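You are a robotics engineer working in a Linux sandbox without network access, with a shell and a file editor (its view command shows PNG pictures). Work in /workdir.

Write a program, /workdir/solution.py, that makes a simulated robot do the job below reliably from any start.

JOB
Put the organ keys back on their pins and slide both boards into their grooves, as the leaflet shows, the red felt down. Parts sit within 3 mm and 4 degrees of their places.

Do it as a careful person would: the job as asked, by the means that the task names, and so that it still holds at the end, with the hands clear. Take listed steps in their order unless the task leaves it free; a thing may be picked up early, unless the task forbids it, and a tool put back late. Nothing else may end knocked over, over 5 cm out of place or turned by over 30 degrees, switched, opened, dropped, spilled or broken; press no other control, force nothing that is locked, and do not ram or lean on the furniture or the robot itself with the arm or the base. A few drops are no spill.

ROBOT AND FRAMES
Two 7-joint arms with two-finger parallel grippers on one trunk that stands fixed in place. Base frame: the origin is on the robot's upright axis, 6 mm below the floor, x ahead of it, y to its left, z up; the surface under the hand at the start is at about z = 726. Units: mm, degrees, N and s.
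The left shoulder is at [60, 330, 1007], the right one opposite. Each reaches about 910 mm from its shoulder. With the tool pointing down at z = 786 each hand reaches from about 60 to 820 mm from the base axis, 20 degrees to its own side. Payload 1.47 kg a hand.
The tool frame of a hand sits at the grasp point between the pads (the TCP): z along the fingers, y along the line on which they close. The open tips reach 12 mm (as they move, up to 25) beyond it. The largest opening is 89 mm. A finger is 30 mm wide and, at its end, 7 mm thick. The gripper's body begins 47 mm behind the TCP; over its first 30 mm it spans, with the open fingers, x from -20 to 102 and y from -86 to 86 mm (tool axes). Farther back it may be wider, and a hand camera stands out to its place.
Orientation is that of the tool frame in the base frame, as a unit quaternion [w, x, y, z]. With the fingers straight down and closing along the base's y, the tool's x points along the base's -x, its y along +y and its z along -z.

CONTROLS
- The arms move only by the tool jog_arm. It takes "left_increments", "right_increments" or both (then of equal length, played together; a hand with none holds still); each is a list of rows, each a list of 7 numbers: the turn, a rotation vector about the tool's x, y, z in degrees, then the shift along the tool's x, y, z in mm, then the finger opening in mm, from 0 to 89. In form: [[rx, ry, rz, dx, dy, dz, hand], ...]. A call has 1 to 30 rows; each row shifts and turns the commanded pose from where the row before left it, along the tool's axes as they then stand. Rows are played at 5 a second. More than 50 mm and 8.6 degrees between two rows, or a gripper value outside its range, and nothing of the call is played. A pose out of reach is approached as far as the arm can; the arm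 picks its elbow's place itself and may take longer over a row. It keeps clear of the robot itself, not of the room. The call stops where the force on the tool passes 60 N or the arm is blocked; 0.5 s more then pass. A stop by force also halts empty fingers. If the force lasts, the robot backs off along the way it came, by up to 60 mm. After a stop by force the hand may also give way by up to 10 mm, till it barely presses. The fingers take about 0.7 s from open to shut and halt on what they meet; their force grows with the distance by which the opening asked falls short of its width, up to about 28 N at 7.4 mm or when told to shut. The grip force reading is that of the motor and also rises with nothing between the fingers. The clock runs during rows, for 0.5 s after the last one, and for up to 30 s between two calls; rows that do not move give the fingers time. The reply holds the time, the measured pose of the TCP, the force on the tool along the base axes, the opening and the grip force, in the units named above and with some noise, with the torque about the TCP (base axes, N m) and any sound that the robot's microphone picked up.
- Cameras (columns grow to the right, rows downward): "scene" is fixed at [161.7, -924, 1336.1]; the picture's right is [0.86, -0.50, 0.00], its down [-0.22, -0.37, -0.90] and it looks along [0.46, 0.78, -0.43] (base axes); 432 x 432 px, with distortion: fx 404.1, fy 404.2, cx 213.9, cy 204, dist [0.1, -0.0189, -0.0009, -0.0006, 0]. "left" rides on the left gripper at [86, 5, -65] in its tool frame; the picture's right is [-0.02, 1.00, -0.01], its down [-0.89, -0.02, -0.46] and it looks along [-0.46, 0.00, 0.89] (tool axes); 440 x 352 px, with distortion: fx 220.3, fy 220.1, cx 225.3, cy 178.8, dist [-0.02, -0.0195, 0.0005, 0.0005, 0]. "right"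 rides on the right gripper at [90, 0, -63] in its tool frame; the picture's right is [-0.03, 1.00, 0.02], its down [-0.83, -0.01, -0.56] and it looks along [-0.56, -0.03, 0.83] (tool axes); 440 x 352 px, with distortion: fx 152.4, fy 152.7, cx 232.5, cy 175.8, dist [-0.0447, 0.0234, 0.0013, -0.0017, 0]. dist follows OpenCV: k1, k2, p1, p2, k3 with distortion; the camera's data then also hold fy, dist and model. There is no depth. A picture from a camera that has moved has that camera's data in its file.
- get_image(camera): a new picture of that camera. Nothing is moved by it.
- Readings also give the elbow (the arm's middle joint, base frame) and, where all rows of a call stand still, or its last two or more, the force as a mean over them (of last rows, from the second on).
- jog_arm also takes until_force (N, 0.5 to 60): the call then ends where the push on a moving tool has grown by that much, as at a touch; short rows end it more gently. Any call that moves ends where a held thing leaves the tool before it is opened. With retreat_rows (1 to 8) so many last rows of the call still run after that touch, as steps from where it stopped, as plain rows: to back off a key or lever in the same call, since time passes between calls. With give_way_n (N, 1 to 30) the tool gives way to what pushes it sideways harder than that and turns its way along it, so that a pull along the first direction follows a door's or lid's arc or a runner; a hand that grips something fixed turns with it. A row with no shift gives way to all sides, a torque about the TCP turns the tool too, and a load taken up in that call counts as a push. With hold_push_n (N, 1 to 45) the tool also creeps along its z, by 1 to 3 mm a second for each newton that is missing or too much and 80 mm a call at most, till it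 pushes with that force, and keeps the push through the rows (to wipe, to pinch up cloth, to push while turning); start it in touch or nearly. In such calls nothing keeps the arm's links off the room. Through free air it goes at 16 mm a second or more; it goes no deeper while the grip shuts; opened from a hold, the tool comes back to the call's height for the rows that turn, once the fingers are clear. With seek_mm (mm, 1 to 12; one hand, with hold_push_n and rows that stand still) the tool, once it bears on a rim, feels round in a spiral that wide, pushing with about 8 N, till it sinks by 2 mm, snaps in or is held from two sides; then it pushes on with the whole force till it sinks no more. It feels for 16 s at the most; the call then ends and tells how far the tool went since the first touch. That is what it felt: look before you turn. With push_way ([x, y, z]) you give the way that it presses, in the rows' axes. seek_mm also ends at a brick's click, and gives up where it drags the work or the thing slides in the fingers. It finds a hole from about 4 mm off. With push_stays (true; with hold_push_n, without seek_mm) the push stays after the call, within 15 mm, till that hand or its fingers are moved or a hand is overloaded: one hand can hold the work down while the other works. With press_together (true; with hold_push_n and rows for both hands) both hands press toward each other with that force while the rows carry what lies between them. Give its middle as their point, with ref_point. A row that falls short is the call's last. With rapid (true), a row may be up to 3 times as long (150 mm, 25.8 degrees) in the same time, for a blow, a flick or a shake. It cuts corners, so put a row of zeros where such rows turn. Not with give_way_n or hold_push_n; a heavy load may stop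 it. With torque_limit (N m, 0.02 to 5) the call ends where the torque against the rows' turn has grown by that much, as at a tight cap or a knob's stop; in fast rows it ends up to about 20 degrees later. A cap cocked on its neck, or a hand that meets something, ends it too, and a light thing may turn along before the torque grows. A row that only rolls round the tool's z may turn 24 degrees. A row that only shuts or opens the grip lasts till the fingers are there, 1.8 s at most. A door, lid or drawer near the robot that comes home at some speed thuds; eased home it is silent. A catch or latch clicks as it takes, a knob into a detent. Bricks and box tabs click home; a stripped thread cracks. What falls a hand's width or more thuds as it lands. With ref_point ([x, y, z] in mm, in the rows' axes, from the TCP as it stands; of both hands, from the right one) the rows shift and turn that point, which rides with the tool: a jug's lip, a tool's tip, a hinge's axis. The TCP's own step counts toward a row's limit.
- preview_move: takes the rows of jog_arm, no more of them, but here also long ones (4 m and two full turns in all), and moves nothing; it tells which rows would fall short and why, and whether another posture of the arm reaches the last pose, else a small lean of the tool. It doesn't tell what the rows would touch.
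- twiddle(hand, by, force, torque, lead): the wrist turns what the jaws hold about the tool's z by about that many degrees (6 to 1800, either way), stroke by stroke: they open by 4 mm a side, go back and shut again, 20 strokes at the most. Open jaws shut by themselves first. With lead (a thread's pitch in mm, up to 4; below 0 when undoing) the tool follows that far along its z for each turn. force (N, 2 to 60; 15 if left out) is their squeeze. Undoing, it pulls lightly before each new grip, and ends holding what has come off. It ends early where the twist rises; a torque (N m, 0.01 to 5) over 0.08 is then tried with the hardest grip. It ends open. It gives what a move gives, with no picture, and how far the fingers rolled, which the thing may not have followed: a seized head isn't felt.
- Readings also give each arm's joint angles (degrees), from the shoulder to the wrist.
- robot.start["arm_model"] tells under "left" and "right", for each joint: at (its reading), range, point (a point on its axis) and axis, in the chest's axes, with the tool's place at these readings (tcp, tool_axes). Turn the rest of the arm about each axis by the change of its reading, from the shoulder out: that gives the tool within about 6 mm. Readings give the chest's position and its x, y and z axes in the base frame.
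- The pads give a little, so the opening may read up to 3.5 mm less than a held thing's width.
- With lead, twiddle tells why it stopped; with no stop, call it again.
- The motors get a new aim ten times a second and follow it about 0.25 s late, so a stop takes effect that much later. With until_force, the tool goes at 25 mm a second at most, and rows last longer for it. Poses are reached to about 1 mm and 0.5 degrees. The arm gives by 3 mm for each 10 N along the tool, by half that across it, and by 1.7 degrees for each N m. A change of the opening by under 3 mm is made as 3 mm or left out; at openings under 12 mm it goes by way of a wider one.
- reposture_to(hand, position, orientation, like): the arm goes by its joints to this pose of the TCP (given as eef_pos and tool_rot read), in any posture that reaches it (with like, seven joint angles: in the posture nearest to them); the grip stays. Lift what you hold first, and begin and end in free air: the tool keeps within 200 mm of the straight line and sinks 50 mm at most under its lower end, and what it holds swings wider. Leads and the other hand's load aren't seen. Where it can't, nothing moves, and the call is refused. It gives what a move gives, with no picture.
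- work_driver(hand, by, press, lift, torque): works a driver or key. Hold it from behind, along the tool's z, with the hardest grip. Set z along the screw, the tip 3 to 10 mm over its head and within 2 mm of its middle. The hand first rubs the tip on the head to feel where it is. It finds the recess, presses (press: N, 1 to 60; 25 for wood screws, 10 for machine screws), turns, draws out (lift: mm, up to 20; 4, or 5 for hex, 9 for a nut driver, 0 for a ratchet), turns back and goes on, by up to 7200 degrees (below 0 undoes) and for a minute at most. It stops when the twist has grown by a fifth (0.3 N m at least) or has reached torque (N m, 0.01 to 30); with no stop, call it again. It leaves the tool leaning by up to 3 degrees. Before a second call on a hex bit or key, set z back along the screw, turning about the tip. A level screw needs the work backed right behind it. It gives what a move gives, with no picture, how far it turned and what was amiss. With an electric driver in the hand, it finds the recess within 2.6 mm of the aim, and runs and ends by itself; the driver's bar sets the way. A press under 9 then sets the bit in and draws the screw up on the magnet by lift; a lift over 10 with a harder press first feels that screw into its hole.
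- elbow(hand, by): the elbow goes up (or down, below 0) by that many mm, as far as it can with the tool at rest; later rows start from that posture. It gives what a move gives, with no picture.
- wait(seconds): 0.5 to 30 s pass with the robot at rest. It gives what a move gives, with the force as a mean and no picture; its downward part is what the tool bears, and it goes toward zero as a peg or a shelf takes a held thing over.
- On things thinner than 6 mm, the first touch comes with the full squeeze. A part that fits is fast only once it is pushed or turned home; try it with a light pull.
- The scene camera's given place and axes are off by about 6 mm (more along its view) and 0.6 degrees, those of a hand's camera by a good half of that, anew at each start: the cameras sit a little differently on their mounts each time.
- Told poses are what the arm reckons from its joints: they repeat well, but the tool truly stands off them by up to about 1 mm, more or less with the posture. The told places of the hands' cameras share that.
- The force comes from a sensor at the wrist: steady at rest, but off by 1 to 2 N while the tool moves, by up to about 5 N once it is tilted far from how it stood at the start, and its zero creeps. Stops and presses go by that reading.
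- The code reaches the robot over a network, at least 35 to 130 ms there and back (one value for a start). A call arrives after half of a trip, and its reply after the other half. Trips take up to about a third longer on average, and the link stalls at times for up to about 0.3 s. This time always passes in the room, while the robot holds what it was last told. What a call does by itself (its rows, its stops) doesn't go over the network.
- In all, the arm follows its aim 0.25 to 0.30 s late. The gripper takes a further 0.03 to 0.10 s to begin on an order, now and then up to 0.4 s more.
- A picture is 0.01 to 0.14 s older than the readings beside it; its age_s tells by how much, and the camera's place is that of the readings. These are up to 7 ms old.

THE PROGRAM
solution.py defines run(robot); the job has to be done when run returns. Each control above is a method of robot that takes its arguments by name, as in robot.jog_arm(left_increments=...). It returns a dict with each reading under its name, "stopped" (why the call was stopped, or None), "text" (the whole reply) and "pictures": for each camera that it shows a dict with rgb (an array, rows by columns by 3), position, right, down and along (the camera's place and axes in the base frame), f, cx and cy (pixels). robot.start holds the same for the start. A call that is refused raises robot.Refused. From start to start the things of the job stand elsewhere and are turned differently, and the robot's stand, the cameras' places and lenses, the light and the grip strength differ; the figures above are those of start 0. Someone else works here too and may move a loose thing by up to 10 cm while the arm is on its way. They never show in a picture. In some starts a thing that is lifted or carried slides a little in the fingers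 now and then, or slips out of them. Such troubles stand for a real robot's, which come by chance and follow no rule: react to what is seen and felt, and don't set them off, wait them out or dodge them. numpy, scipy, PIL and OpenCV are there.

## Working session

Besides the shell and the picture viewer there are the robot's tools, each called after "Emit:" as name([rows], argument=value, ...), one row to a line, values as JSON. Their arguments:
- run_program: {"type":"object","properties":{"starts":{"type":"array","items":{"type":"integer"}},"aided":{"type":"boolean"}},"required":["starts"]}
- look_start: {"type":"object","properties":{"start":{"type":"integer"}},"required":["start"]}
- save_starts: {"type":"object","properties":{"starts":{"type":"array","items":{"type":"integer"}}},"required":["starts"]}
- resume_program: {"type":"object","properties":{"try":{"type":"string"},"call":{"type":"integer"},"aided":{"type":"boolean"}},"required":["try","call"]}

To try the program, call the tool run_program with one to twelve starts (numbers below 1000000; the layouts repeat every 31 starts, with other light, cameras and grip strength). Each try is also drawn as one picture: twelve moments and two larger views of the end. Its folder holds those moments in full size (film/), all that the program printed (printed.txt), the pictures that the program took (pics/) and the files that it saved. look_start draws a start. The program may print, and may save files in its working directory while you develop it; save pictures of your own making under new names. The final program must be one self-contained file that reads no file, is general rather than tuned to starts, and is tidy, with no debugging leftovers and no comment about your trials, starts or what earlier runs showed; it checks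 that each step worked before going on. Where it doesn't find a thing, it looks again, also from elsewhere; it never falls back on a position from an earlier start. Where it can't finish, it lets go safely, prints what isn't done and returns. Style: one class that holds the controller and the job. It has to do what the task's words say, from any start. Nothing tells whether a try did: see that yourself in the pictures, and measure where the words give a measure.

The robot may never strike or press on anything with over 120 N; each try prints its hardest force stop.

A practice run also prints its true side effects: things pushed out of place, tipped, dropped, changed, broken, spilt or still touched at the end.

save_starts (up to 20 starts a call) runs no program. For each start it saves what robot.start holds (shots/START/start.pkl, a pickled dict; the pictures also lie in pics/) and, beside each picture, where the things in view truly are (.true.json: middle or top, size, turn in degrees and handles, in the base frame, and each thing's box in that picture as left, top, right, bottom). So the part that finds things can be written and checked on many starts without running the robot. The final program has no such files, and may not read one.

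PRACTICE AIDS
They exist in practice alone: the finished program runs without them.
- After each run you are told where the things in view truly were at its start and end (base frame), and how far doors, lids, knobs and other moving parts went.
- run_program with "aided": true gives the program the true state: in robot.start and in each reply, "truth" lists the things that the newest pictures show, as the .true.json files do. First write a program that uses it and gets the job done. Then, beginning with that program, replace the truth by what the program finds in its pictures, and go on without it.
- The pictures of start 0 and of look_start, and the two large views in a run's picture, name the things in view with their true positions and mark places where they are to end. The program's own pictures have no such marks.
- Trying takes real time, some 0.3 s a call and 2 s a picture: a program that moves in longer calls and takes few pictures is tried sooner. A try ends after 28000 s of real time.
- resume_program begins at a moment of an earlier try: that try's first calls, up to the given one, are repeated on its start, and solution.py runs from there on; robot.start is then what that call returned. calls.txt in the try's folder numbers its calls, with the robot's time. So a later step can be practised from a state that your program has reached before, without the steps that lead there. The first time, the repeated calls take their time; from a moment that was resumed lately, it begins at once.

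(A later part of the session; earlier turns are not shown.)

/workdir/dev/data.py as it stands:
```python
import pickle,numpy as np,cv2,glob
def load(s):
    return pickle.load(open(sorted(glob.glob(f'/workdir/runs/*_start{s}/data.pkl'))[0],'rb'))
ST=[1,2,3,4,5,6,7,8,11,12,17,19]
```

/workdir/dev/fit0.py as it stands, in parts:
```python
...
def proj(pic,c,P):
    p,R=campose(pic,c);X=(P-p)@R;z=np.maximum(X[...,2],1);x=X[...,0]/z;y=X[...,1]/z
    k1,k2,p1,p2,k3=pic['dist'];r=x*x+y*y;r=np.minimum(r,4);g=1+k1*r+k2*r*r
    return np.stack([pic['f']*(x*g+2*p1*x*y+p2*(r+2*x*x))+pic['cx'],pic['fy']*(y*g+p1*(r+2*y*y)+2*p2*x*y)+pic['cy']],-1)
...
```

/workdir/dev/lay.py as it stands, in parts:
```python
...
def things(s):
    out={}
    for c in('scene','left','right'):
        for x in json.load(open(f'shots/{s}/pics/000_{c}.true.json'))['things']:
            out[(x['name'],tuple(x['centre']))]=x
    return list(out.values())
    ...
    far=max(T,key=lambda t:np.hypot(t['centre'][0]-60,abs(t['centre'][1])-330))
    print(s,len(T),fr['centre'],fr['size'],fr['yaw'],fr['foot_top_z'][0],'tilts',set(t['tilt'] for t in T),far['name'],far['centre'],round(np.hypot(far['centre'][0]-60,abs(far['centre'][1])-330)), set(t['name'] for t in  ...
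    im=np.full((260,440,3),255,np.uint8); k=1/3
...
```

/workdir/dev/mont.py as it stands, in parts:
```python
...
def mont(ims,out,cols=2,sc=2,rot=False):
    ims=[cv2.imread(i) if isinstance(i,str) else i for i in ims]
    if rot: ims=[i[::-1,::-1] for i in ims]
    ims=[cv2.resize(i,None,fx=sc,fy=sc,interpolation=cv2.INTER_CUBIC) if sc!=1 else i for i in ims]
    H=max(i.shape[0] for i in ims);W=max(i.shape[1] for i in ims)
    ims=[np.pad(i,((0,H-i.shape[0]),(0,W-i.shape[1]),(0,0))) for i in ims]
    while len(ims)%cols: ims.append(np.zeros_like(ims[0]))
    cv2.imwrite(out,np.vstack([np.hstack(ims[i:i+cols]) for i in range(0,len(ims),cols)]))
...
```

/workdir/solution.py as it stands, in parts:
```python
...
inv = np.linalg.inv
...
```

View /workdir/tmp/a.png

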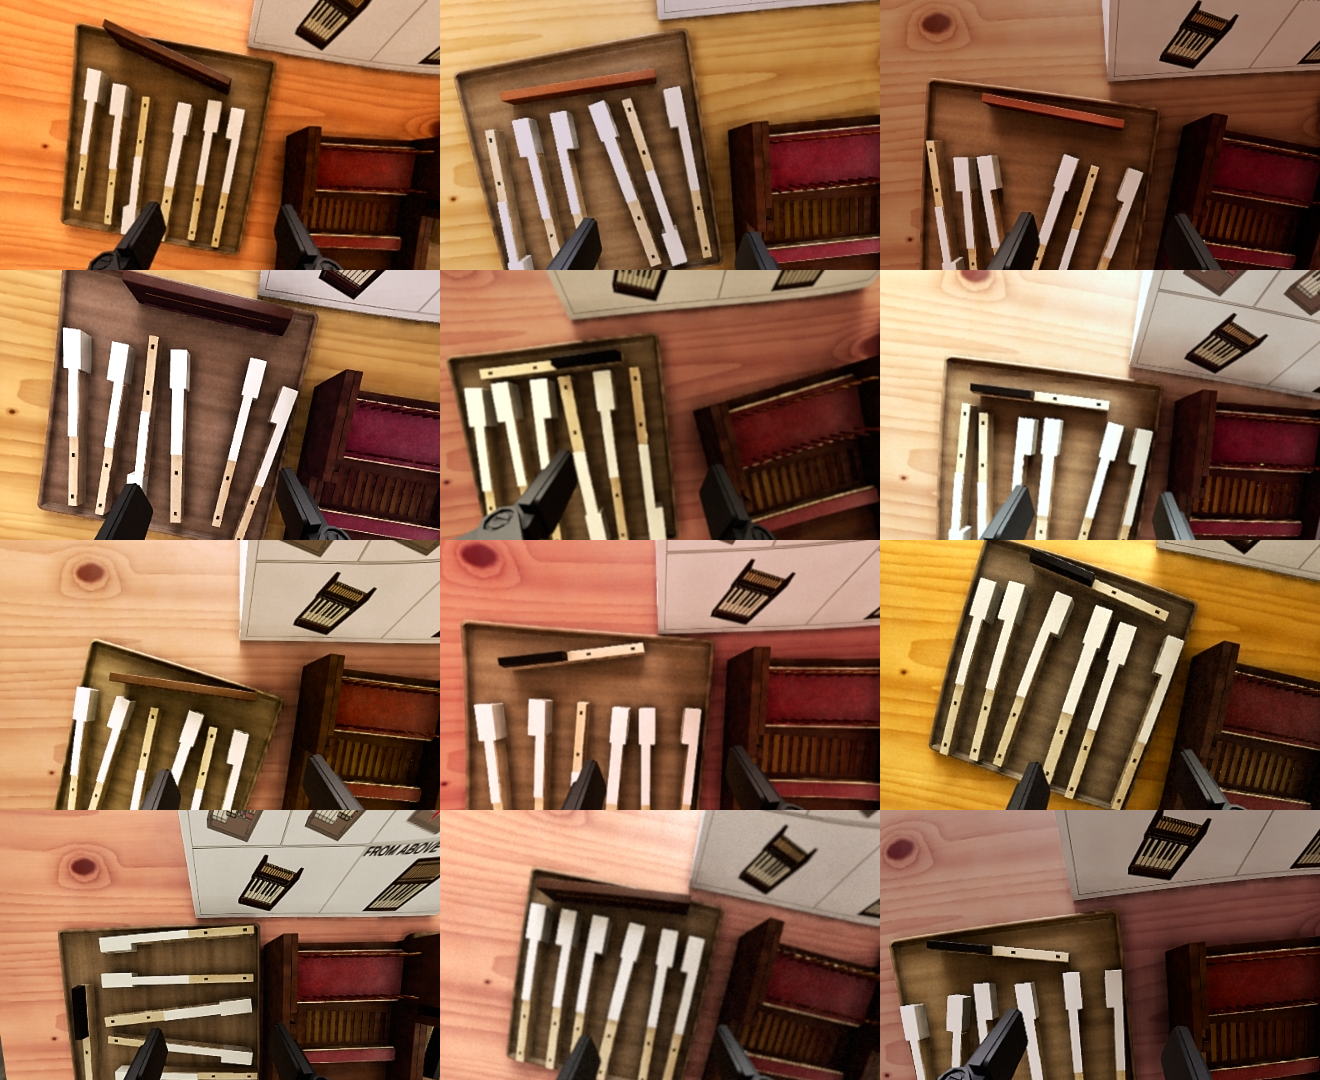

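View /workdir/tmp/b.png

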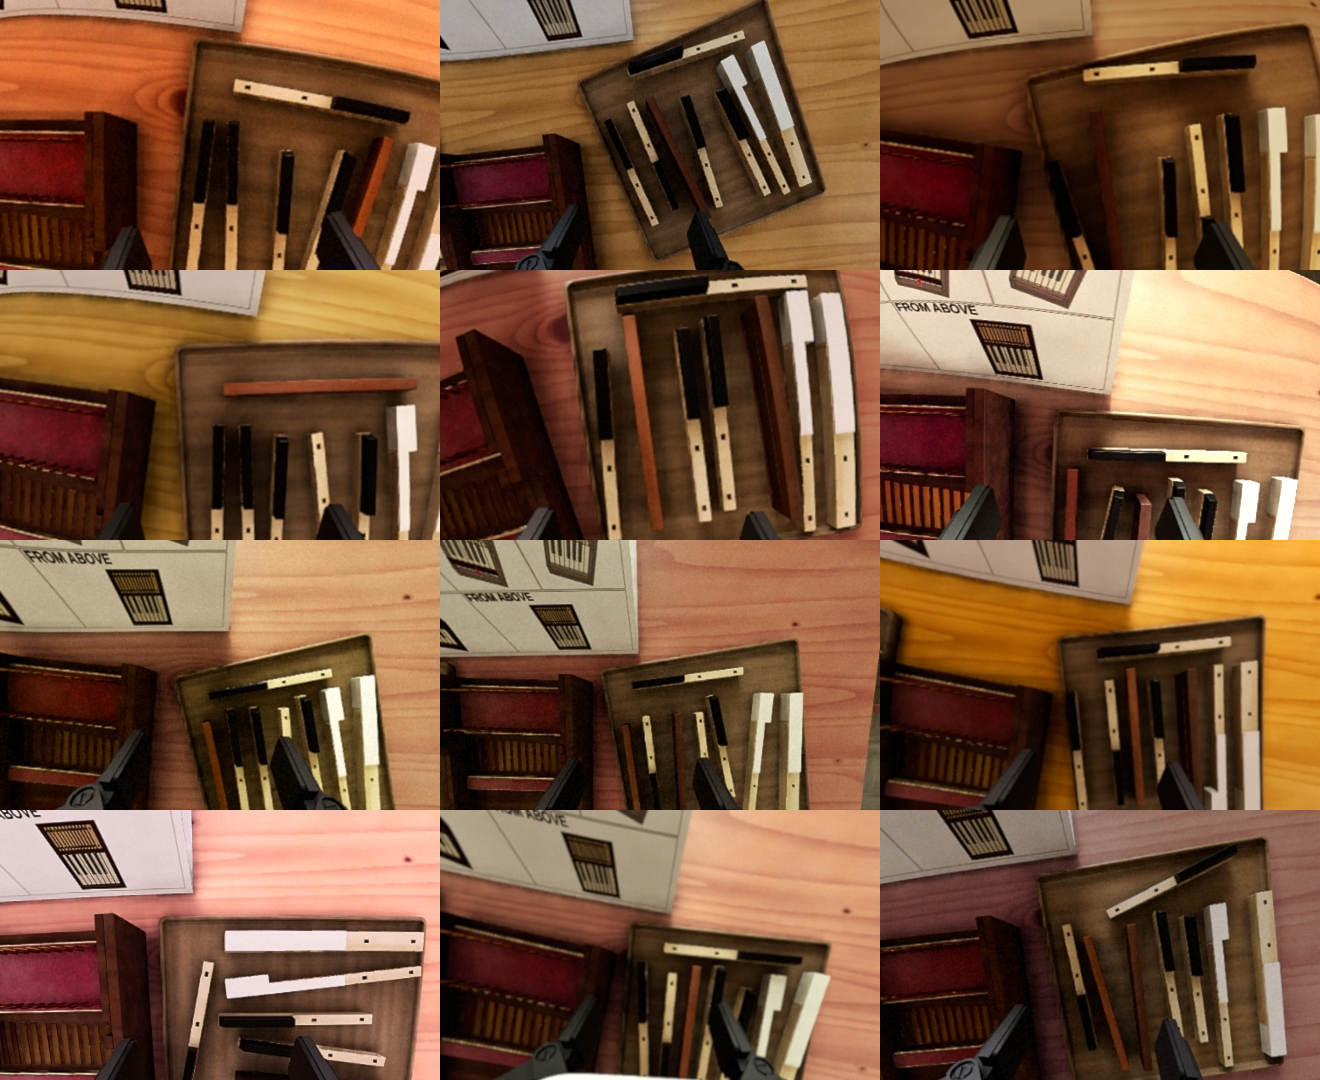

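```bash
cd /workdir && mkdir -p src && cat > src/a_geometry.py <<'E'
"""Puts the organ keys on their pins and slides both boards into their grooves.

The frame, the keys and the boards are modelled as sets of boxes. They are found in
top-down projections of the hand cameras' pictures and then measured by fitting the
models' edges to those pictures. Lengths are in mm and angles in degrees; poses are
4 x 4 matrices in the base frame.
"""
from itertools import product
from types import SimpleNamespace

import cv2
import numpy as np
from numpy.linalg import inv, norm
from scipy.optimize import linear_sum_assignment
from scipy.spatial.transform import Rotation

SIDE = {"left": 1, "right": -1}
DOWN = np.diag([1.0, -1.0, -1.0, 1.0])


def shift(x=0.0, y=0.0, z=0.0):
    pose = np.eye(4)
    pose[:3, 3] = x, y, z
    return pose


def turn(heading=0.0, roll=0.0, pitch=0.0):
    """Turns about z, then about the new x, then raises that x by the pitch."""
    pose = np.eye(4)
    pose[:3, :3] = Rotation.from_euler("ZXY", (heading, roll, -pitch), degrees=True).as_matrix()
    return pose


def angles(pose):
    """Heading, roll and pitch of a pose."""
    return Rotation.from_matrix(pose[:3, :3]).as_euler("ZXY", degrees=True) * (1, 1, -1)


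def step_of(six):
    return shift(*six[:3]) @ turn(*six[3:6])


def apply(pose, points):
    return np.asarray(points) @ pose[:3, :3].T + pose[:3, 3]


def wrap(angle):
    return (angle + 180) % 360 - 180
E
cat > tmp/grip.py <<'E'
import sys; sys.path.insert(0,'dev'); sys.path.insert(0,'src')
from a_geometry import *
from data import *; from mont import mont
from fit0 import proj
ims=[]
def told(p):
    c=shift(*p['position']); c[:3,:3]=np.array([p['right'],p['down'],p['along']]).T; return c
for s in ST:
  d=load(s)
  for v in d['views'][4],d['views'][13]:
    m=inv(v['tool'])@told(v); tilt=np.degrees(np.arcsin(-m[0,2])); top=np.degrees(np.arctan(v['cy']/v['f']))
    print(s,v['hand'],round(v['f']),np.round(m[:3,3]),round(tilt),round(top-tilt),np.round(v['dist'][:2],2))
    if s in(1,4,5):
        im=cv2.resize(v['rgb'][...,::-1],None,fx=1.5,fy=1.5); w=44.4;tip=12
        for sg in(1,-1):
            for pts in ([(x,sg*y,z) for x in(-15,15) for y,z in((w,tip),(w+6,tip),(w+12,tip-42),(w,tip-42))],[(x,sg*y,z) for x in(-15,15) for y,z in((w,tip-42),(w+22,tip-36),(86,-50),(w,-60))],[(x,sg*y,z) for x in(-20,30) for y,z in((0,-47),(50,-47),(50,-70),(0,-70))]):
                uv=proj(v,np.zeros(6),apply(v['tool'],pts))*1.5
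                cv2.polylines(im,[cv2.convexHull(uv.astype(np.int32))],1,(0,255,0))
        ims.append(im[240:])
mont(ims,'tmp/a.png',2,1)
E
python3 tmp/grip.py; ls runs runs/006_start0/pics runs/007*/pics
```

```text
1 left 147 [ 86.   4. -64.] 31 20 [-0.05  0.02]
1 right 230 [ 93.  -4. -66.] 33 4 [-0.07 -0.01]
2 left 178 [ 96.   0. -68.] 27 16 [-0.01 -0.  ]
2 right 149 [ 93.  -2. -69.] 35 16 [-0.04  0.01]
3 left 171 [ 90.  -7. -66.] 31 15 [-0.03  0.  ]
3 right 226 [ 86.  -6. -66.] 35 4 [-0.06 -0.01]
4 left 172 [ 94.   3. -62.] 36 10 [-0.01  0.01]
4 right 230 [ 89.   0. -66.] 27 10 [-0.06 -0.01]
5 left 163 [ 89.  -2. -68.] 33 13 [-0.05  0.02]
5 right 229 [ 87.  -2. -68.] 27 11 [-0.06 -0.01]
6 left 173 [ 93.   3. -67.] 32 14 [-0.04  0.  ]
6 right 208 [ 90.  -3. -64.] 33 7 [-0.06 -0.01]
7 left 163 [ 93.  -3. -65.] 29 18 [-0.06  0.02]
7 right 164 [ 86.   3. -69.] 31 15 [-0.04  0.02]
8 left 170 [ 97.  -2. -68.] 31 14 [-0.01  0.02]
8 right 141 [ 86.   4. -66.] 27 24 [-0.  0.]
11 left 183 [ 92.  -3. -68.] 31 13 [-0.07  0.01]
11 right 152 [ 86.  -2. -69.] 30 20 [0.01 0.01]
12 left 140 [ 94.  -3. -66.] 31 21 [-0.04  0.01]
12 right 184 [ 86.   2. -66.] 29 16 [-0.05  0.01]
17 left 153 [ 89.   1. -64.] 33 18 [-0.06  0.01]
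17 right 154 [ 89.  -0. -67.] 36 12 [0.   0.01]
19 left 188 [ 93.  -1. -63.] 35 9 [-0.02 -0.01]
19 right 178 [ 93.   4. -63.] 32 11 [ 0.01 -0.01]
runs:
002_start1
003_start0
005_start0
006_start0
007_start0
008_start1
008_start11
008_start12
008_start17
008_start19
008_start2
008_start3
008_start4
008_start5
008_start6
008_start7
008_start8

runs/006_start0/pics:
000_left.json
000_left.png
000_right.json
000_right.png
000_scene.json
000_scene.png
047_right.json
047_right.png
050_right.json
050_right.png
052_right.json
052_right.png
054_right.json
054_right.png
058_right.json
058_right.png
062_left.json
062_left.png
064_left.json
064_left.png
067_left.json
067_left.png
069_left.json
069_left.png
072_left.json
072_left.png
074_left.json
074_left.png
077_left.json
077_left.png
080_left.json
080_left.png
087_left.json
087_left.png
094_right.json
094_right.png
096_right.json
096_right.png

runs/007_start0/pics:
000_left.json
000_left.png
000_right.json
000_right.png
000_scene.json
000_scene.png
```

View /workdir/tmp/a.png

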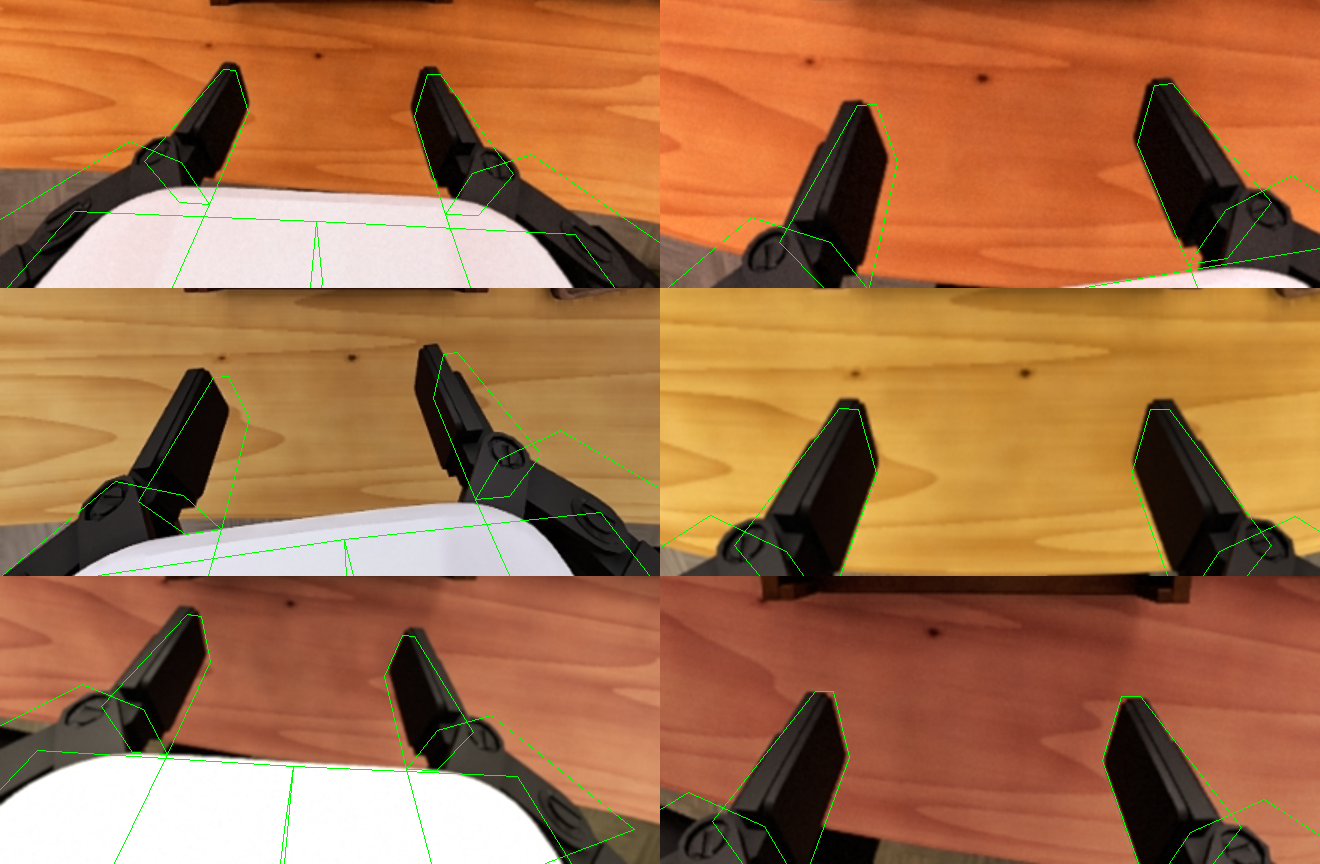

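```bash
cd /workdir && cat > src/b_models.py <<'E'


# ---------------------------------------------------------------- the things

# Nominal sizes; the true ones differ by a common scale. The frame's axes: x to the rear,
# y to the left, z up from the table. A key has the x of its place and its holes on y = 0.
WALNUT, PALLET, FELT, BRASS = (55, 25, 15), (90, 45, 20), (125, 22, 30), (60, 22, 12)
CREAM, WHITE, BLACK = (205, 180, 135), (230, 225, 215), (10, 8, 8)
CHERRY, ROSEWOOD = (135, 60, 28), (70, 30, 18)
PIN_X, PIN_TOP, FELT_TOP, TRAY_FLOOR = (53.3, 113.3), 57.3, 29.5, 6.0
PIN_Y = {"C": 87.29, "C#": 73.86, "D": 58.75, "D#": 43.64, "E": 30.21, "F": 16.79, "F#": 3.36,
         "G": -10.07, "G#": -23.5, "A": -36.93, "A#": -50.36, "B": -63.79, "C'": -82.25}
# White keys: half the tail's width, and how far the head is set off to the left.
WHITE_KEYS = {"C": (6.15, -5.03), "D": (7.85, 0), "E": (6.15, 5.03), "F": (6.15, -5.03),
              "G": (6.15, -1.68), "A": (6.15, 1.68), "B": (6.15, 5.03), "C'": (11.2, 0)}
# Boards: x of the groove, z of its floor, the board's height and its colour.
BOARDS = {"front board": (-122.5, 20.7, 22, CHERRY), "stop board": (35.2, 49, 36, ROSEWOOD)}
LEAFLET_ORDER = ["C#", "D#", "F#", "G#", "A#", *WHITE_KEYS, *BOARDS]


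def blocks_of(name):
    """The boxes of a thing, each as (x0, x1, y0, y1, z0, z1, colour)."""
    if name in BOARDS:
        return [(-102.5, 102.5, -6, 6, 0, *BOARDS[name][2:])]
    if name in PIN_Y:
        holes = [(x - 2.75, x + 2.75, -2, 2, -0.02, 16.02, BLACK) for x in PIN_X]
        if name not in WHITE_KEYS:
            return holes + [(-62, 126.7, -6.15, 6.15, 0, 16, CREAM), (-58, 24, -5.15, 5.15, 16, 29, BLACK)]
        half, offset = WHITE_KEYS[name]
        head = (-113.3, -63.3, offset - 11.2, offset + 11.2)
        return holes + [(-63.3, 126.7, -half, half, 0, 16, CREAM), (*head, 0, 16, CREAM),
                        (-63.3, 31.7, -half, half, 16, 17.8, WHITE), (*head, 16, 17.8, WHITE)]
    blocks = [(-136.5, 136.5, -112.6, 112.6, 0, 20.7, WALNUT)]
    for x0, x1 in (43, 125.5), (-57.3, -33):
        blocks += [(x0, x1, -94.6, 94.6, 20.7, 28, CREAM), (x0 + 2.3, x1 - 2.3, -94.6, 94.6, 28, FELT_TOP, FELT)]
    for x0, x1, inner, top in ((-136.5, -129.3, 95, 48), (-129.3, -115.7, 103.3, 48), (-115.7, 42, 95, 48),
                               (15.3, 28.4, 95, 74), (28.4, 42, 103.3, 74), (42, 136.5, 95, 74)):
        blocks += [(x0, x1, y0, y1, 20.7, top, WALNUT) for y0, y1 in ((inner, 112.6), (-112.6, -inner))]
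    for y in PIN_Y.values():
        blocks += [(x - 1.4, x + 1.4, y - 1.4, y + 1.4, FELT_TOP, PIN_TOP - 2, BRASS) for x in PIN_X]
        blocks.append((-28, 28, y - 4.5, y + 4.5, 20.7, 22, PALLET))
    return blocks


def make_body(name, scale, pose):
    """A thing's boxes, their colours, and points with directions along their edges."""
    blocks = blocks_of(name)
    boxes = scale * np.array([block[:6] for block in blocks]).reshape(-1, 3, 2)
    points, directions = [], []
    for box, axis, first, second in product(boxes, range(3), (0, 1), (0, 1)):
        length = box[axis, 1] - box[axis, 0]
        count = int(np.sqrt(length) + length / 20 - 1) if length > 6 else int(length > 3.3)
        for share in (np.arange(count) + 0.7) / (count + 0.4):
            points.append(np.roll([box[axis, 0] + share * length, box[axis - 2, first], box[axis - 1, second]], axis))
            directions.append(np.eye(3)[axis])
    return SimpleNamespace(name=name, pose=pose, boxes=boxes, colours=np.array([block[6] for block in blocks], float),
                           points=np.array(points), directions=np.array(directions),
                           low=boxes[:, :, 0].min(0), high=boxes[:, :, 1].max(0))


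def first_hit(eye, targets, bodies):
    """Colour (NaN for none) of what each ray meets first, and how far on to its target."""
    colour, share = np.full(targets.shape, np.nan), np.full(len(targets), np.inf)

    def crossing(origin, rays, boxes):
        with np.errstate(divide="ignore", invalid="ignore"):
            low, high = ((boxes[:, :, i] - origin).T[:, None] / rays.T[:, :, None] for i in (0, 1))
        entries = np.minimum(low, high)
        entry = entries.max(0)
        return np.where((entry > 0) & (entry < np.maximum(low, high).min(0)), entry, np.inf), entries

    for body in bodies:
        local = inv(body.pose)
        origin, rays = apply(local, eye), (targets - eye) @ local[:3, :3].T
        near = np.flatnonzero(crossing(origin, rays, np.array([[body.low, body.high]]).transpose(0, 2, 1))[0][:, 0] < share)
        entry, entries = crossing(origin, rays[near], body.boxes)
        hit = np.flatnonzero(entry.min(1) < share[near])
        box = entry[hit].argmin(1)
        upward = np.abs(body.pose[2, entries[:, hit, box].argmax(0)])
        colour[near[hit]] = body.colours[box] * (0.55 + 0.45 * upward)[:, None]
        share[near[hit]] = entry[hit, box]
    return colour, share


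def tip_length(opening):
    """How far the fingertips reach beyond the TCP."""
    return np.interp(opening, (14, 30, 60, 89), (25.2, 24.6, 20.5, 12.5))


# ---------------------------------------------------------------- vision

def camera_of(view):
    return view.told @ view.trim


def project(view, points):
    local = apply(inv(camera_of(view)), points)
    x, y = (local[..., i] / np.maximum(local[..., 2], 5) for i in (0, 1))
    k1, k2, p1, p2, k3 = view.dist
    r2 = np.minimum(x * x + y * y, view.widest)
    gain = 1 + r2 * (k1 + r2 * (k2 + r2 * k3))
    bent = np.stack([x * gain + 2 * p1 * x * y + p2 * (r2 + 2 * x * x),
                     y * gain + 2 * p2 * x * y + p1 * (r2 + 2 * y * y)], -1)
    return bent * view.focal + view.centre


def sample(image, pixels, how=cv2.INTER_LINEAR):
    grid = np.clip(pixels, -9, 9999).astype(np.float32)
    if not grid.size:
        return np.zeros(pixels.shape[:-1] + image.shape[2:])
    return cv2.remap(image, grid.reshape(len(grid), -1, 2), None, how).reshape(pixels.shape[:-1] + image.shape[2:])


def told_camera(picture):
    pose = shift(*picture["position"])
    pose[:3, :3] = np.transpose([picture[axis] for axis in ("right", "down", "along")])
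    return pose


def make_view(picture, trim, tool, opening):
    """A picture with its camera, and a mask of what the gripper leaves free in it."""
    focal = np.array([picture["f"], picture.get("fy", picture["f"])])
    centre = np.array([picture["cx"], picture["cy"]])
    view = SimpleNamespace(rgb=cv2.GaussianBlur(np.float32(picture["rgb"]), (0, 0), 0.6), told=told_camera(picture),
                           trim=trim, focal=focal, centre=centre, dist=picture.get("dist", np.zeros(5)),
                           widest=1.3 * np.sum((centre / focal) ** 2))
    view.free = np.pad(np.ones(np.subtract(view.rgb.shape[:2], 2), np.float32), 1)
    half, tip = opening / 2, tip_length(opening)
    outlines = [(16, [(half, tip + 1), (half + 7, tip + 1), (half + 15, tip - 42), (half, tip - 42)]),
                (16, [(half, tip - 42), (half + 22, tip - 35), (86, -50), (half, -60)]),
                (38, [(0, -47), (48, -47), (48, -70), (0, -70)])]
    for (depth, outline), side in product(outlines, (1, -1)):
        pixels = project(view, apply(tool, [(x, side * y, z) for x in (-depth, depth) for y, z in outline]))
        cv2.fillConvexPoly(view.free, cv2.convexHull(np.int32(pixels)), 0)
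    view.free = cv2.erode(view.free, np.ones((7, 7)))
    return view


def match_edges(view, body, others, reach):
    """Pairs the body's visible edge points with picture edges up to `reach` pixels off."""
    eye = camera_of(view)[:3, 3]
    points = apply(body.pose, body.points)
    seen = np.flatnonzero(sample(view.free, project(view, points)) > 0.9)
    points, directions = points[seen], body.directions[seen] @ body.pose[:3, :3].T
    across = np.cross(points - eye, directions)
    slant = norm(across, axis=1) / norm(points - eye, axis=1)
    across /= norm(across, axis=1, keepdims=True) + 1e-9
    (before, near), (after, far) = (first_hit(eye, points + k * across, [body, *others]) for k in (-0.1, 0.1))
    expected = after - before
    visible = (np.abs(np.minimum(near, far) - 1) < 0.004) & ~(norm(expected, axis=1) < 5) & (slant > 0.3)
    points, directions, expected = points[visible], directions[visible], expected[visible]

    pixels = project(view, points)
    along = project(view, points + 0.1 * directions) - pixels
    along /= norm(along, axis=1, keepdims=True) + 1e-9
    normals = along @ [[0, 1], [-1, 0]]
    offsets = np.arange(-reach - 1, reach + 1.1, 0.5)
    line = pixels[:, None] + offsets[:, None] * normals[:, None]
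    profile = sum(sample(view.rgb, line + k * along[:, None], cv2.INTER_CUBIC) for k in (-1, 0, 1)) / 3
    change = profile[:, 2:] - profile[:, :-2]
    slope = norm(change, axis=2) * ~(np.sum(change * expected[:, None], 2) < 0)
    left, middle, right = slope[:, :-2], slope[:, 1:-1], slope[:, 2:]
    peaks = middle * ((middle >= left) & (middle > right))
    places = offsets[2:-2] + 0.25 * (right - left) / np.maximum(2 * middle - left - right, 1e-3)
    best = np.arange(len(peaks)), np.argmax(np.sqrt(peaks) * np.exp(-1.2 * (offsets[2:-2] / reach) ** 2), 1)
    return SimpleNamespace(view=view, points=body.points[seen[visible]], normals=normals, expected=expected,
                           directions=body.directions[seen[visible]],
                           pixels=pixels + places[best][:, None] * normals,
                           weights=np.clip((peaks[best] - 2.5) / 12, 0, 1))


def fit(body, views, others, adjust, spread, reaches):
    """Robust least squares of the body's edges over the unknowns that `adjust` applies.

    `spread` is how far each unknown is expected to lie from zero. Returns the share of the
    visible edges that the pictures bear out.
    """
    spread = np.array(spread, float)
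    unknowns = np.zeros(len(spread))

    def errors(values):
        adjust(values * spread)
        return np.concatenate([np.sum((project(m.view, apply(body.pose, m.points)) - m.pixels) * m.normals, 1)
                               for m in matches])

    for reach in reaches:
        matches = [match_edges(view, body, others, reach) for view in views]
        strength = np.concatenate([m.weights for m in matches])
        error = errors(unknowns)
        slopes = np.transpose([(errors(unknowns + 1e-3 * unit) - error) * 1e3 for unit in np.eye(len(spread))])
        step = np.zeros(len(spread))
        for _ in range(12):
            weighted = slopes.T * strength / (1 + ((error + slopes @ step) / (0.25 * reach)) ** 2) ** 1.5
            step = np.linalg.solve(weighted @ slopes + np.eye(len(spread)), -weighted @ error - unknowns)
        unknowns += step
        error = errors(unknowns)
    body.matches = matches
    return np.sum(np.sqrt(strength) * (np.abs(error) < 0.9)) / (len(error) + 10)


def plan_view(view, middle, height, size, grain):
    """The picture as seen from above on a level plane: colours, mask and the points shown."""
    steps = np.arange(-size / 2, size / 2 + 0.1, grain)
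    points = np.stack(np.meshgrid(middle[0] + steps, middle[1] + steps, [height]), -1)[:, :, 0]
    pixels = project(view, points)
    return sample(view.rgb, pixels), sample(view.free, pixels), points


def turned(image, heading):
    """A plan view turned so that its rows run along the heading."""
    size = len(image)
    return cv2.warpAffine(np.float32(image), cv2.getRotationMatrix2D(((size - 1) / 2,) * 2, float(heading), 1), (size, size))


def spot_frame(view, bodies, table, scales):
    """Best match of the frame's inside, with the parts fitted so far: (score, pose, scale)."""
    colours, _, points = plan_view(view, (660, 0), table + FELT_TOP, 900, 3)
    colours = cv2.GaussianBlur(np.sqrt(colours), (0, 0), 1)
    patterns = []
    for scale in scales:
        grid = np.stack(np.meshgrid(np.arange(-120, 121), np.arange(-84, 85), [FELT_TOP]), -1)[:, :, 0] / scale
        pose = bodies[0].pose
        drawn = first_hit(apply(pose, (0, 0, 1e5)), apply(pose, grid.reshape(-1, 3)), bodies)[0].reshape(grid.shape)
        patterns.append((scale, np.float32(cv2.GaussianBlur(np.sqrt(np.nan_to_num(drawn)), (0, 0), 3)[::3, ::3])))
    found = []
    for heading in range(-60, 61, 3):
        image, places = turned(colours, heading), turned(points, heading)
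        for scale, pattern in patterns:
            _, score, _, (column, row) = cv2.minMaxLoc(cv2.matchTemplate(image, pattern, cv2.TM_CCOEFF_NORMED))
            found.append((score, shift(*places[row + 28, column + 40, :2], table) @ turn(heading), scale))
    return max(found, key=lambda match: match[0])
E
cat > dev/lib.py <<'E'
import sys,glob,time; sys.path.insert(0,'/workdir/dev')
from data import *; from mont import mont
for _f in sorted(glob.glob('/workdir/src/[a-y]_*.py')): exec(compile(open(_f).read(),_f,'exec'))
np.set_printoptions(precision=2,suppress=True,linewidth=200)
from lay import things
def draw(view,bodies,sc=2,crop=None,gamma=.6):
    im=cv2.resize((255*(np.clip(view.rgb[...,::-1],0,255)/255)**gamma).astype(np.uint8),None,fx=sc,fy=sc,interpolation=cv2.INTER_CUBIC)
    allp=[]
    for b in bodies:
        m=match_edges(view,b,[o for o in bodies if o is not b],2)
        uv=project(view,apply(b.pose,m.points)); ok=(norm(uv-m.pixels,axis=1)<.9)&(m.weights>0); allp.append(uv)
        for p,o in zip((uv+.5)*sc-.5,ok):
            x,y=np.int32(np.round(p)); im[y:y+1+(sc>2),x:x+1+(sc>2)]=(0,255,0) if o else (255,80,0)
    return im
E
cat > tmp/t1.py <<'E'
import sys; sys.path.insert(0,'dev')
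from lib import *
for s in ST:
    d=load(s); fr=[t for t in things(s) if t['name']=='key frame'][0]
    for i in 0,9:
        p=d['views'][i]; v=make_view(p,np.eye(4),p['tool'],p['opening']);t=time.time()
        sc,pose,k=spot_frame(v,[make_body('frame',1,np.eye(4))],720,(.93,1,1.07))
        print(s,round(sc,2),pose[:2,3]-fr['centre'][:2],angles(pose)[0]-fr['yaw']-90,k,round(fr['size'][1]/273,2),round(time.time()-t,1))
E
python3 tmp/t1.py
```

```text
1 0.63 [2.72 6.62] 0.0 0.93 0.95 1.8
1 0.61 [2.53 3.62] 0.0 0.93 0.95 1.7
2 0.62 [ 1.25 -3.41] 0.0 0.93 0.95 1.6
2 0.65 [-1.38 -6.78] 0.0 0.93 0.95 1.7
3 0.63 [1.09 5.44] 0.0 0.93 0.93 1.8
3 0.6 [ -5.56 -17.81] 0.0 0.93 0.93 1.8
4 0.68 [7.19 7.91] 0.0 1 0.97 1.8
4 0.65 [ 1.47 -9.44] 0.0 1 0.97 1.9
5 0.56 [-231.34 -244.66] -14.0 0.93 1.04 1.9
5 0.7 [ 1.53 -4.  ] 1.0 1 1.04 1.8
6 0.61 [-5.91  7.19] 0.0 0.93 0.97 1.7
6 0.58 [-402.75 -341.56] 0.0 0.93 0.97 1.8
7 0.66 [2.59 1.62] 0.0 0.93 0.96 1.6
7 0.66 [ 1.66 -7.38] 0.0 0.93 0.96 1.7
8 0.64 [-2. 13.] 1.0 0.93 0.98 1.9
8 0.6 [-8.94  2.5 ] -2.0 0.93 0.98 1.8
11 0.57 [-2.59  6.12] 2.0 1 1.0 1.8
11 0.64 [ 2.38 -0.72] 2.0 1 1.0 1.9
12 0.72 [-4.  1.] -1.0 1 1.06 1.8
12 0.72 [-0.34 -6.59] 2.0 1 1.06 1.7
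17 0.72 [-3.62 12.97] 1.0 1 1.06 1.8
17 0.72 [3.31 2.38] 1.0 1 1.06 1.7
19 0.6 [-369.66 -127.  ] -12.0 0.93 0.93 1.7
19 0.48 [2.91 5.94] 0.0 0.93 0.93 1.9
```

```bash
cd /workdir && cat > tmp/t2.py <<'E'
import sys; sys.path.insert(0,'dev')
from lib import *
ims=[]
for s,i in (1,12),(4,12),(6,3),(12,3),(19,12):
    d=load(s); fr=[t for t in things(s) if t['name']=='key frame'][0];k=fr['size'][1]/273
    b=make_body('frame',k,shift(*fr['centre'][:2],fr['foot_top_z'][0])@turn(fr['yaw']+90))
    p=d['views'][i]; v=make_view(p,np.eye(4),p['tool'],p['opening'])
    P=b.pose
    def adj(x): b.pose=P@step_of(x)
    t=time.time();print(fit(b,[v],[],adj,[5,5,5,2,1,1],(10,6,3,2,2)),time.time()-t,len(b.points),len(b.matches[0].points))
    g=np.stack(np.meshgrid(np.arange(-145,145,.66),np.arange(-120,120,.66),[22]),-1)[:,:,0]*k
    ims.append((255*(sample(v.rgb,project(v,apply(b.pose,g)),cv2.INTER_CUBIC).clip(0,255)/255)**.6).astype(np.uint8)[...,::-1])
c=first_hit(apply(b.pose,(20,0,190)),apply(b.pose,g.reshape(-1,3)),[b])[0].reshape(g.shape)
ims.append((255*(np.nan_to_num(c,nan=200)/255)**.6).astype(np.uint8)[...,::-1])
mont(ims,'tmp/a.png',3,1)
E
python3 tmp/t2.py
```

```text
0.4857283 0.17638540267944336 2484 886
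0.48426837 0.18062829971313477 2568 954
0.55485183 0.1475048065185547 2568 938
0.57447356 0.16074776649475098 2704 999
0.16998336 0.1521308422088623 2480 907
```

View /workdir/tmp/a.png

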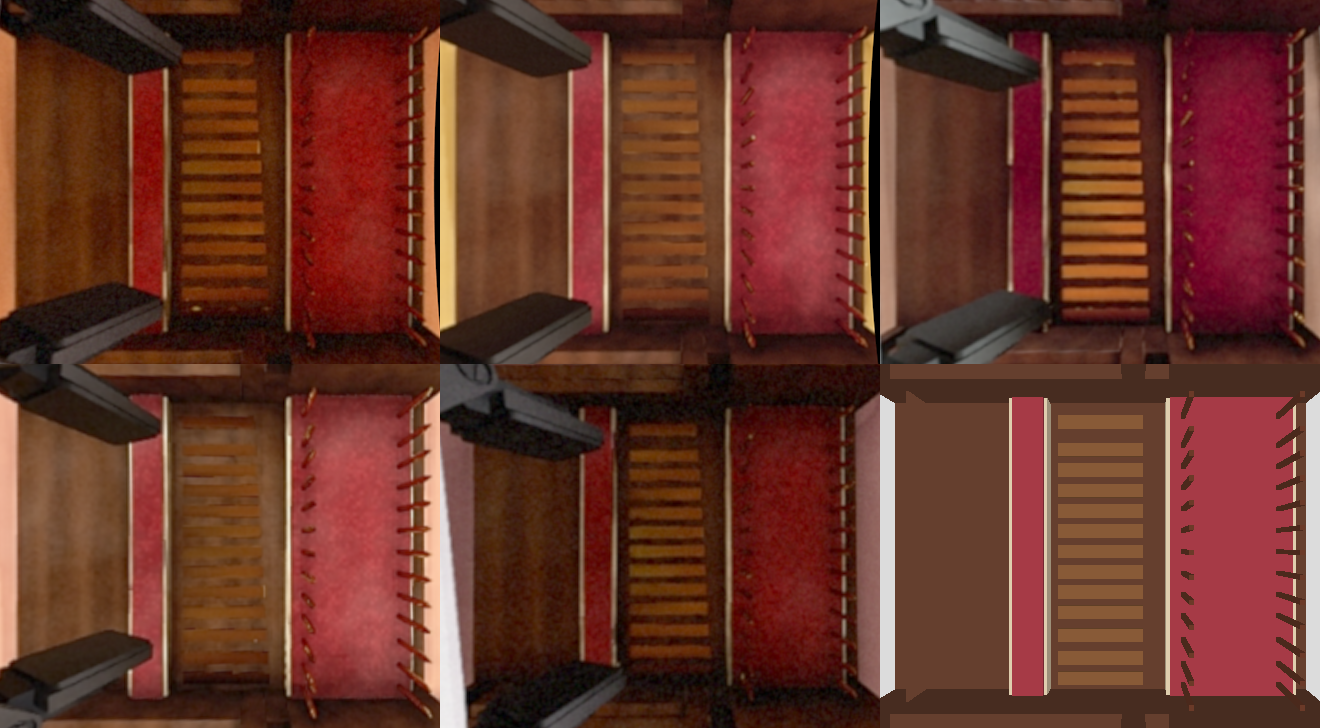

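```bash
cd /workdir && python3 - <<'E'
import re
s=open('src/b_models.py').read()
s=s.replace("blocks.append((-28, 28, y - 4.5, y + 4.5, 20.7, 22, PALLET))","blocks.append((-25, 27 + 0.06 * y, y - 4.3, y + 4.3, 20.7, 22, PALLET))")
a=s.index('def spot_frame')
s=s[:a]+'''def spot_frame(view, bodies, table, scales, middle, size, headings):
    """Best match of the frame's inside, with the parts fitted so far: (score, pose, scale)."""

    def features(rgb):
        red, green, blue = np.moveaxis(np.sqrt(rgb), 2, 0)
        both = np.float32(np.dstack([red + green + blue, 3 * (red - 1.5 * green)]))
        return cv2.GaussianBlur(both, (0, 0), 1) - 0.8 * cv2.GaussianBlur(both, (0, 0), 6)

    colours, free, points = plan_view(view, middle, table + FELT_TOP, size, 3)
    colours, pose, patterns, found = features(colours), bodies[0].pose, [], []
    for scale in scales:
        grid = np.stack(np.meshgrid(np.arange(-127, 128), np.arange(-106, 107), [FELT_TOP]), -1)[:, :, 0] / scale
        drawn = first_hit(apply(pose, (0, 0, 1e5)), apply(pose, grid.reshape(-1, 3)), bodies)[0].reshape(grid.shape)
        patterns.append((scale, features(cv2.resize(np.nan_to_num(drawn, nan=30), (85, 71), interpolation=cv2.INTER_AREA))))
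    for heading in headings:
        image, places = turned(colours, heading), turned(points, heading)[35:-35, 42:-42]
        shown = cv2.blur(turned(free, heading), (85, 71))[35:-35, 42:-42]
        for scale, pattern in patterns:
            scores = cv2.matchTemplate(image, pattern, cv2.TM_CCOEFF_NORMED) * np.minimum(shown / 0.7, 1)
            _, score, _, (column, row) = cv2.minMaxLoc(scores)
            found.append((score, shift(*places[row, column, :2], table) @ turn(heading), scale))
    return max(found, key=lambda match: match[0])
'''
open('src/b_models.py','w').write(s)
E
sed -i 's/(.93,1,1.07))/(.93,1,1.07),(660,0),800,range(-45,46,3))/' tmp/t1.py; python3 tmp/t1.py
```

```text
1 0.68 [1.72 5.62] 0.0 0.93 0.95 1.7
1 0.73 [1.53 2.62] 0.0 0.93 0.95 1.5
2 0.71 [ 2.97 -1.12] 0.0 0.93 0.95 1.5
2 0.72 [-0.03 -1.5 ] 0.0 0.93 0.95 1.5
3 0.69 [3.09 3.97] 0.0 0.93 0.93 1.3
3 0.68 [-1.31 -4.47] 0.0 0.93 0.93 1.5
4 0.67 [6.66 9.91] 0.0 1 0.97 1.4
4 0.69 [ 4.78 -2.  ] 0.0 1 0.97 1.4
5 0.69 [ 6.25 -3.12] 1.0 1 1.04 1.6
5 0.76 [ 0.06 -1.06] -2.0 1 1.04 1.5
6 0.7 [-3.91  6.  ] 0.0 0.93 0.97 1.4
6 0.72 [2.09 5.72] 0.0 1 0.97 1.4
7 0.67 [4.88 3.25] 0.0 1 0.96 1.4
7 0.66 [ 1.22 -2.38] 0.0 0.93 0.96 1.4
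8 0.63 [-3.  9.] 1.0 0.93 0.98 1.4
8 0.6 [-6.84  4.41] -2.0 0.93 0.98 1.4
11 0.65 [-0.41  9.16] -1.0 1 1.0 1.3
11 0.69 [4.28 2.03] -1.0 1 1.0 1.5
12 0.68 [-5.  3.] -1.0 1 1.06 1.4
12 0.65 [1. 3.] -1.0 1.07 1.06 1.4
17 0.63 [-2.28  8.5 ] 1.0 1.07 1.06 1.4
17 0.69 [5.31 0.72] 1.0 1.07 1.06 1.4
19 0.57 [ 4.25 11.22] 0.0 0.93 0.93 1.3
19 0.54 [1.91 4.94] 0.0 0.93 0.93 1.6
```

```bash
cd /workdir && python3 - <<'E'
s=open('src/b_models.py').read()
s=s.replace('''    offsets = np.arange(-reach - 1, reach + 1.1, 0.5)
    line = pixels[:, None] + offsets[:, None] * normals[:, None]
    profile = sum(sample(view.rgb, line + k * along[:, None], cv2.INTER_CUBIC) for k in (-1, 0, 1)) / 3
    change = profile[:, 2:] - profile[:, :-2]
''','''    offsets = np.arange(-reach - 1, reach + 1.1, 0.5)
    line = pixels[:, None] + offsets[:, None] * normals[:, None]
    rgb = cv2.GaussianBlur(view.rgb, (0, 0), max(0.6, reach / 6))
    profile = sum(sample(rgb, line + k * along[:, None], cv2.INTER_CUBIC) for k in (-1.2, 0, 1.2)) / 3
    change = (profile[:, 2:] - profile[:, :-2]) * 8 / np.sqrt(profile.mean((1, 2), keepdims=True).clip(0) + 15)
''')
s=s.replace('rgb=cv2.GaussianBlur(np.float32(picture["rgb"]), (0, 0), 0.6)','rgb=np.float32(picture["rgb"])')
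open('src/b_models.py','w').write(s)
E
cat > tmp/t3.py <<'E'
import sys; sys.path.insert(0,'dev')
from lib import *
import pickle
out={}
for s in ST:
    d=load(s); fr=[t for t in things(s) if t['name']=='key frame'][0]
    for h,i in ('left',0),('right',9):
        trim=np.eye(4);V=[make_view(p,trim,p['tool'],p['opening']) for p in d['views'][i:i+5]];t=time.time()
        table=d['touch'][h][2,3]-25.2
        sc,P,k=spot_frame(V[0],[make_body('frame',1,np.eye(4))],table,(.96,1.04),(660,0),800,range(-45,46,3))
        b=make_body('frame',1,P@np.diag([k,k,k,1]))
        def adj(x):
            b.x=x; b.pose=P@step_of(x)@np.diag([k+x[6]]*3+[1]); trim[:]=step_of(x[7:])
        sup=fit(b,V,[],adj,[9,9,.05,3,.05,.05,.05,3,3,3,.5,.5,.5],(12,9,6,4,3,2,2))
        out[s,h]=(trim,P@step_of(b.x),k+b.x[6])
        print(s,h[0],round(sup,2),b.pose[:2,3]-fr['centre'][:2],angles(P@step_of(b.x))-[fr['yaw']+90,0,0],round(k+b.x[6],3),round(fr['size'][1]/273,3),b.x[7:],round(time.time()-t,1))
pickle.dump(out,open('tmp/cal.pkl','wb'))
E
python3 tmp/t3.py
```

```text
1 l 0.72 [0.16 0.27] [ 0.4  -0.03 -0.01] 0.941 0.945 [ 1.26  4.26 -6.42  0.04  0.1   0.09] 2.4
1 r 0.68 [ 0.27 -0.7 ] [ 0.33 -0.01 -0.  ] 0.941 0.945 [ 1.82  2.78 -0.38  0.16 -0.09 -0.36] 2.0
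2 l 0.61 [-0.65  0.49] [-0.39 -0.01 -0.01] 0.947 0.952 [ 0.37  1.28  0.64 -0.05 -0.17 -0.12] 2.2
2 r 0.58 [-0.37  0.12] [-0.43 -0.   -0.02] 0.944 0.952 [ 0.11 -0.24 -2.84  0.27  0.05  0.11] 2.2
3 l 0.71 [ 1.   -0.77] [-0.42 -0.03  0.03] 0.924 0.927 [ 0.98  1.62 -3.19  0.   -0.01 -0.07] 2.2
3 r 0.7 [ 0.15 -0.47] [-0.29 -0.03  0.01] 0.92 0.927 [-1.56 -1.45  2.44  0.18  0.12  0.09] 2.0
4 l 0.67 [ 1.49 -0.12] [-0.17 -0.01  0.02] 0.963 0.971 [ 8.57  2.79 -1.05  0.05 -0.28 -0.3 ] 2.1
4 r 0.61 [-0.13  0.38] [-0.08 -0.01 -0.02] 0.962 0.971 [-0.84  2.98 -3.31  0.03 -0.08 -0.31] 2.1
5 l 0.53 [-0.06 -0.4 ] [-0.27 -0.04 -0.  ] 1.036 1.04 [-0.55  4.76  2.7   0.15 -0.08 -0.1 ] 2.2
5 r 0.52 [ 0.2  -0.34] [-0.25 -0.01  0.01] 1.036 1.04 [ 0.78  0.23 -0.05 -0.02 -0.13  0.16] 2.1
6 l 0.69 [0.3  0.15] [-0.12 -0.02 -0.01] 0.968 0.971 [ 2.17 -0.4  -8.07 -0.05  0.19 -0.2 ] 2.2
6 r 0.65 [0.2  0.52] [-0.1  -0.02  0.  ] 0.965 0.971 [ 1.95 -0.85  1.18  0.27 -0.16 -0.36] 2.2
7 l 0.69 [ 0.72 -0.07] [-0.32 -0.04 -0.02] 0.95 0.956 [ 2.27  0.57  0.83  0.14 -0.16  0.04] 2.3
7 r 0.63 [-0.54  0.1 ] [-0.32 -0.02 -0.03] 0.948 0.956 [-1.99  1.91 -2.64  0.09 -0.32  0.03] 2.2
8 l 0.71 [0.22 1.19] [-0.14 -0.01 -0.01] 0.979 0.982 [ 1.77  1.91 -2.87  0.12  0.18 -0.08] 2.2
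8 r 0.7 [-1.41  0.98] [-0.21 -0.01 -0.03] 0.978 0.982 [ 1.42 -2.91 -6.29 -0.42 -0.27 -0.27] 2.3
11 l 0.73 [-0.62  0.15] [ 0.42 -0.02 -0.01] 0.994 0.996 [ 3.07  1.5  -8.68  0.05  0.25 -0.31] 2.2
11 r 0.64 [-0.61  0.87] [ 0.55 -0.01 -0.02] 0.99 0.996 [-0.03 -0.32  2.15 -0.29 -0.46 -0.12] 2.2
12 l 0.63 [0.11 1.66] [ 0.53 -0.02  0.02] 1.055 1.059 [ 3.03 -1.93 -2.33 -0.16  0.16  0.18] 2.3
12 r 0.6 [-0.95  0.31] [ 0.27 -0.04 -0.02] 1.055 1.059 [-0.87 -0.1   1.26  0.15 -0.29 -0.36] 2.2
17 l 0.61 [-0.16  0.6 ] [ 0.21 -0.05 -0.02] 1.059 1.062 [ 2.71 -0.57 -4.65  0.    0.07 -0.38] 2.2
17 r 0.61 [-0.39 -0.13] [ 0.35 -0.04 -0.01] 1.055 1.062 [ 0.96  2.78 -6.71 -0.03 -0.29 -0.1 ] 2.1
19 l 0.7 [-0.66 -0.29] [-0.38 -0.04 -0.02] 0.924 0.927 [ 2.47  8.13 -3.49 -0.09 -0.23 -0.06] 2.2
19 r 0.74 [-0.31 -0.08] [-0.36 -0.02  0.01] 0.922 0.927 [  1.05   5.13 -12.03   0.03  -0.17  -0.07] 2.2
```

```bash
cd /workdir && cat > tmp/t4.py <<'E'
import sys; sys.path.insert(0,'dev')
from lib import *
import pickle
cal=pickle.load(open('tmp/cal.pkl','rb'));ims=[]
for s in ST:
    d=load(s)
    for h,i in ('left',0),('right',9):
        p=d['views'][i+4];v=make_view(p,cal[s,h][0],p['tool'],p['opening'])
        ys=np.r_[np.arange(-56,-38,.25),np.arange(38,56,.25)];xs=np.arange(24,-24,-.25)
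        g=np.stack(np.meshgrid(xs,ys,[12.5],indexing='ij'),-1)[:,:,0]
        im=(255*(sample(v.rgb,project(v,apply(p['tool'],g)),cv2.INTER_CUBIC).clip(0,255)/255)**.6).astype(np.uint8)[...,::-1].copy()
        for y in(-44.4,44.4): im[::3,np.abs(ys-y).argmin()]=(0,255,0)
        for x in(-15,15): im[np.abs(xs-x).argmin(),::3]=(0,255,0)
        ims.append(im)
mont(ims,'tmp/a.png',8,1)
E
python3 tmp/t4.py
```

```text
(no output)
```

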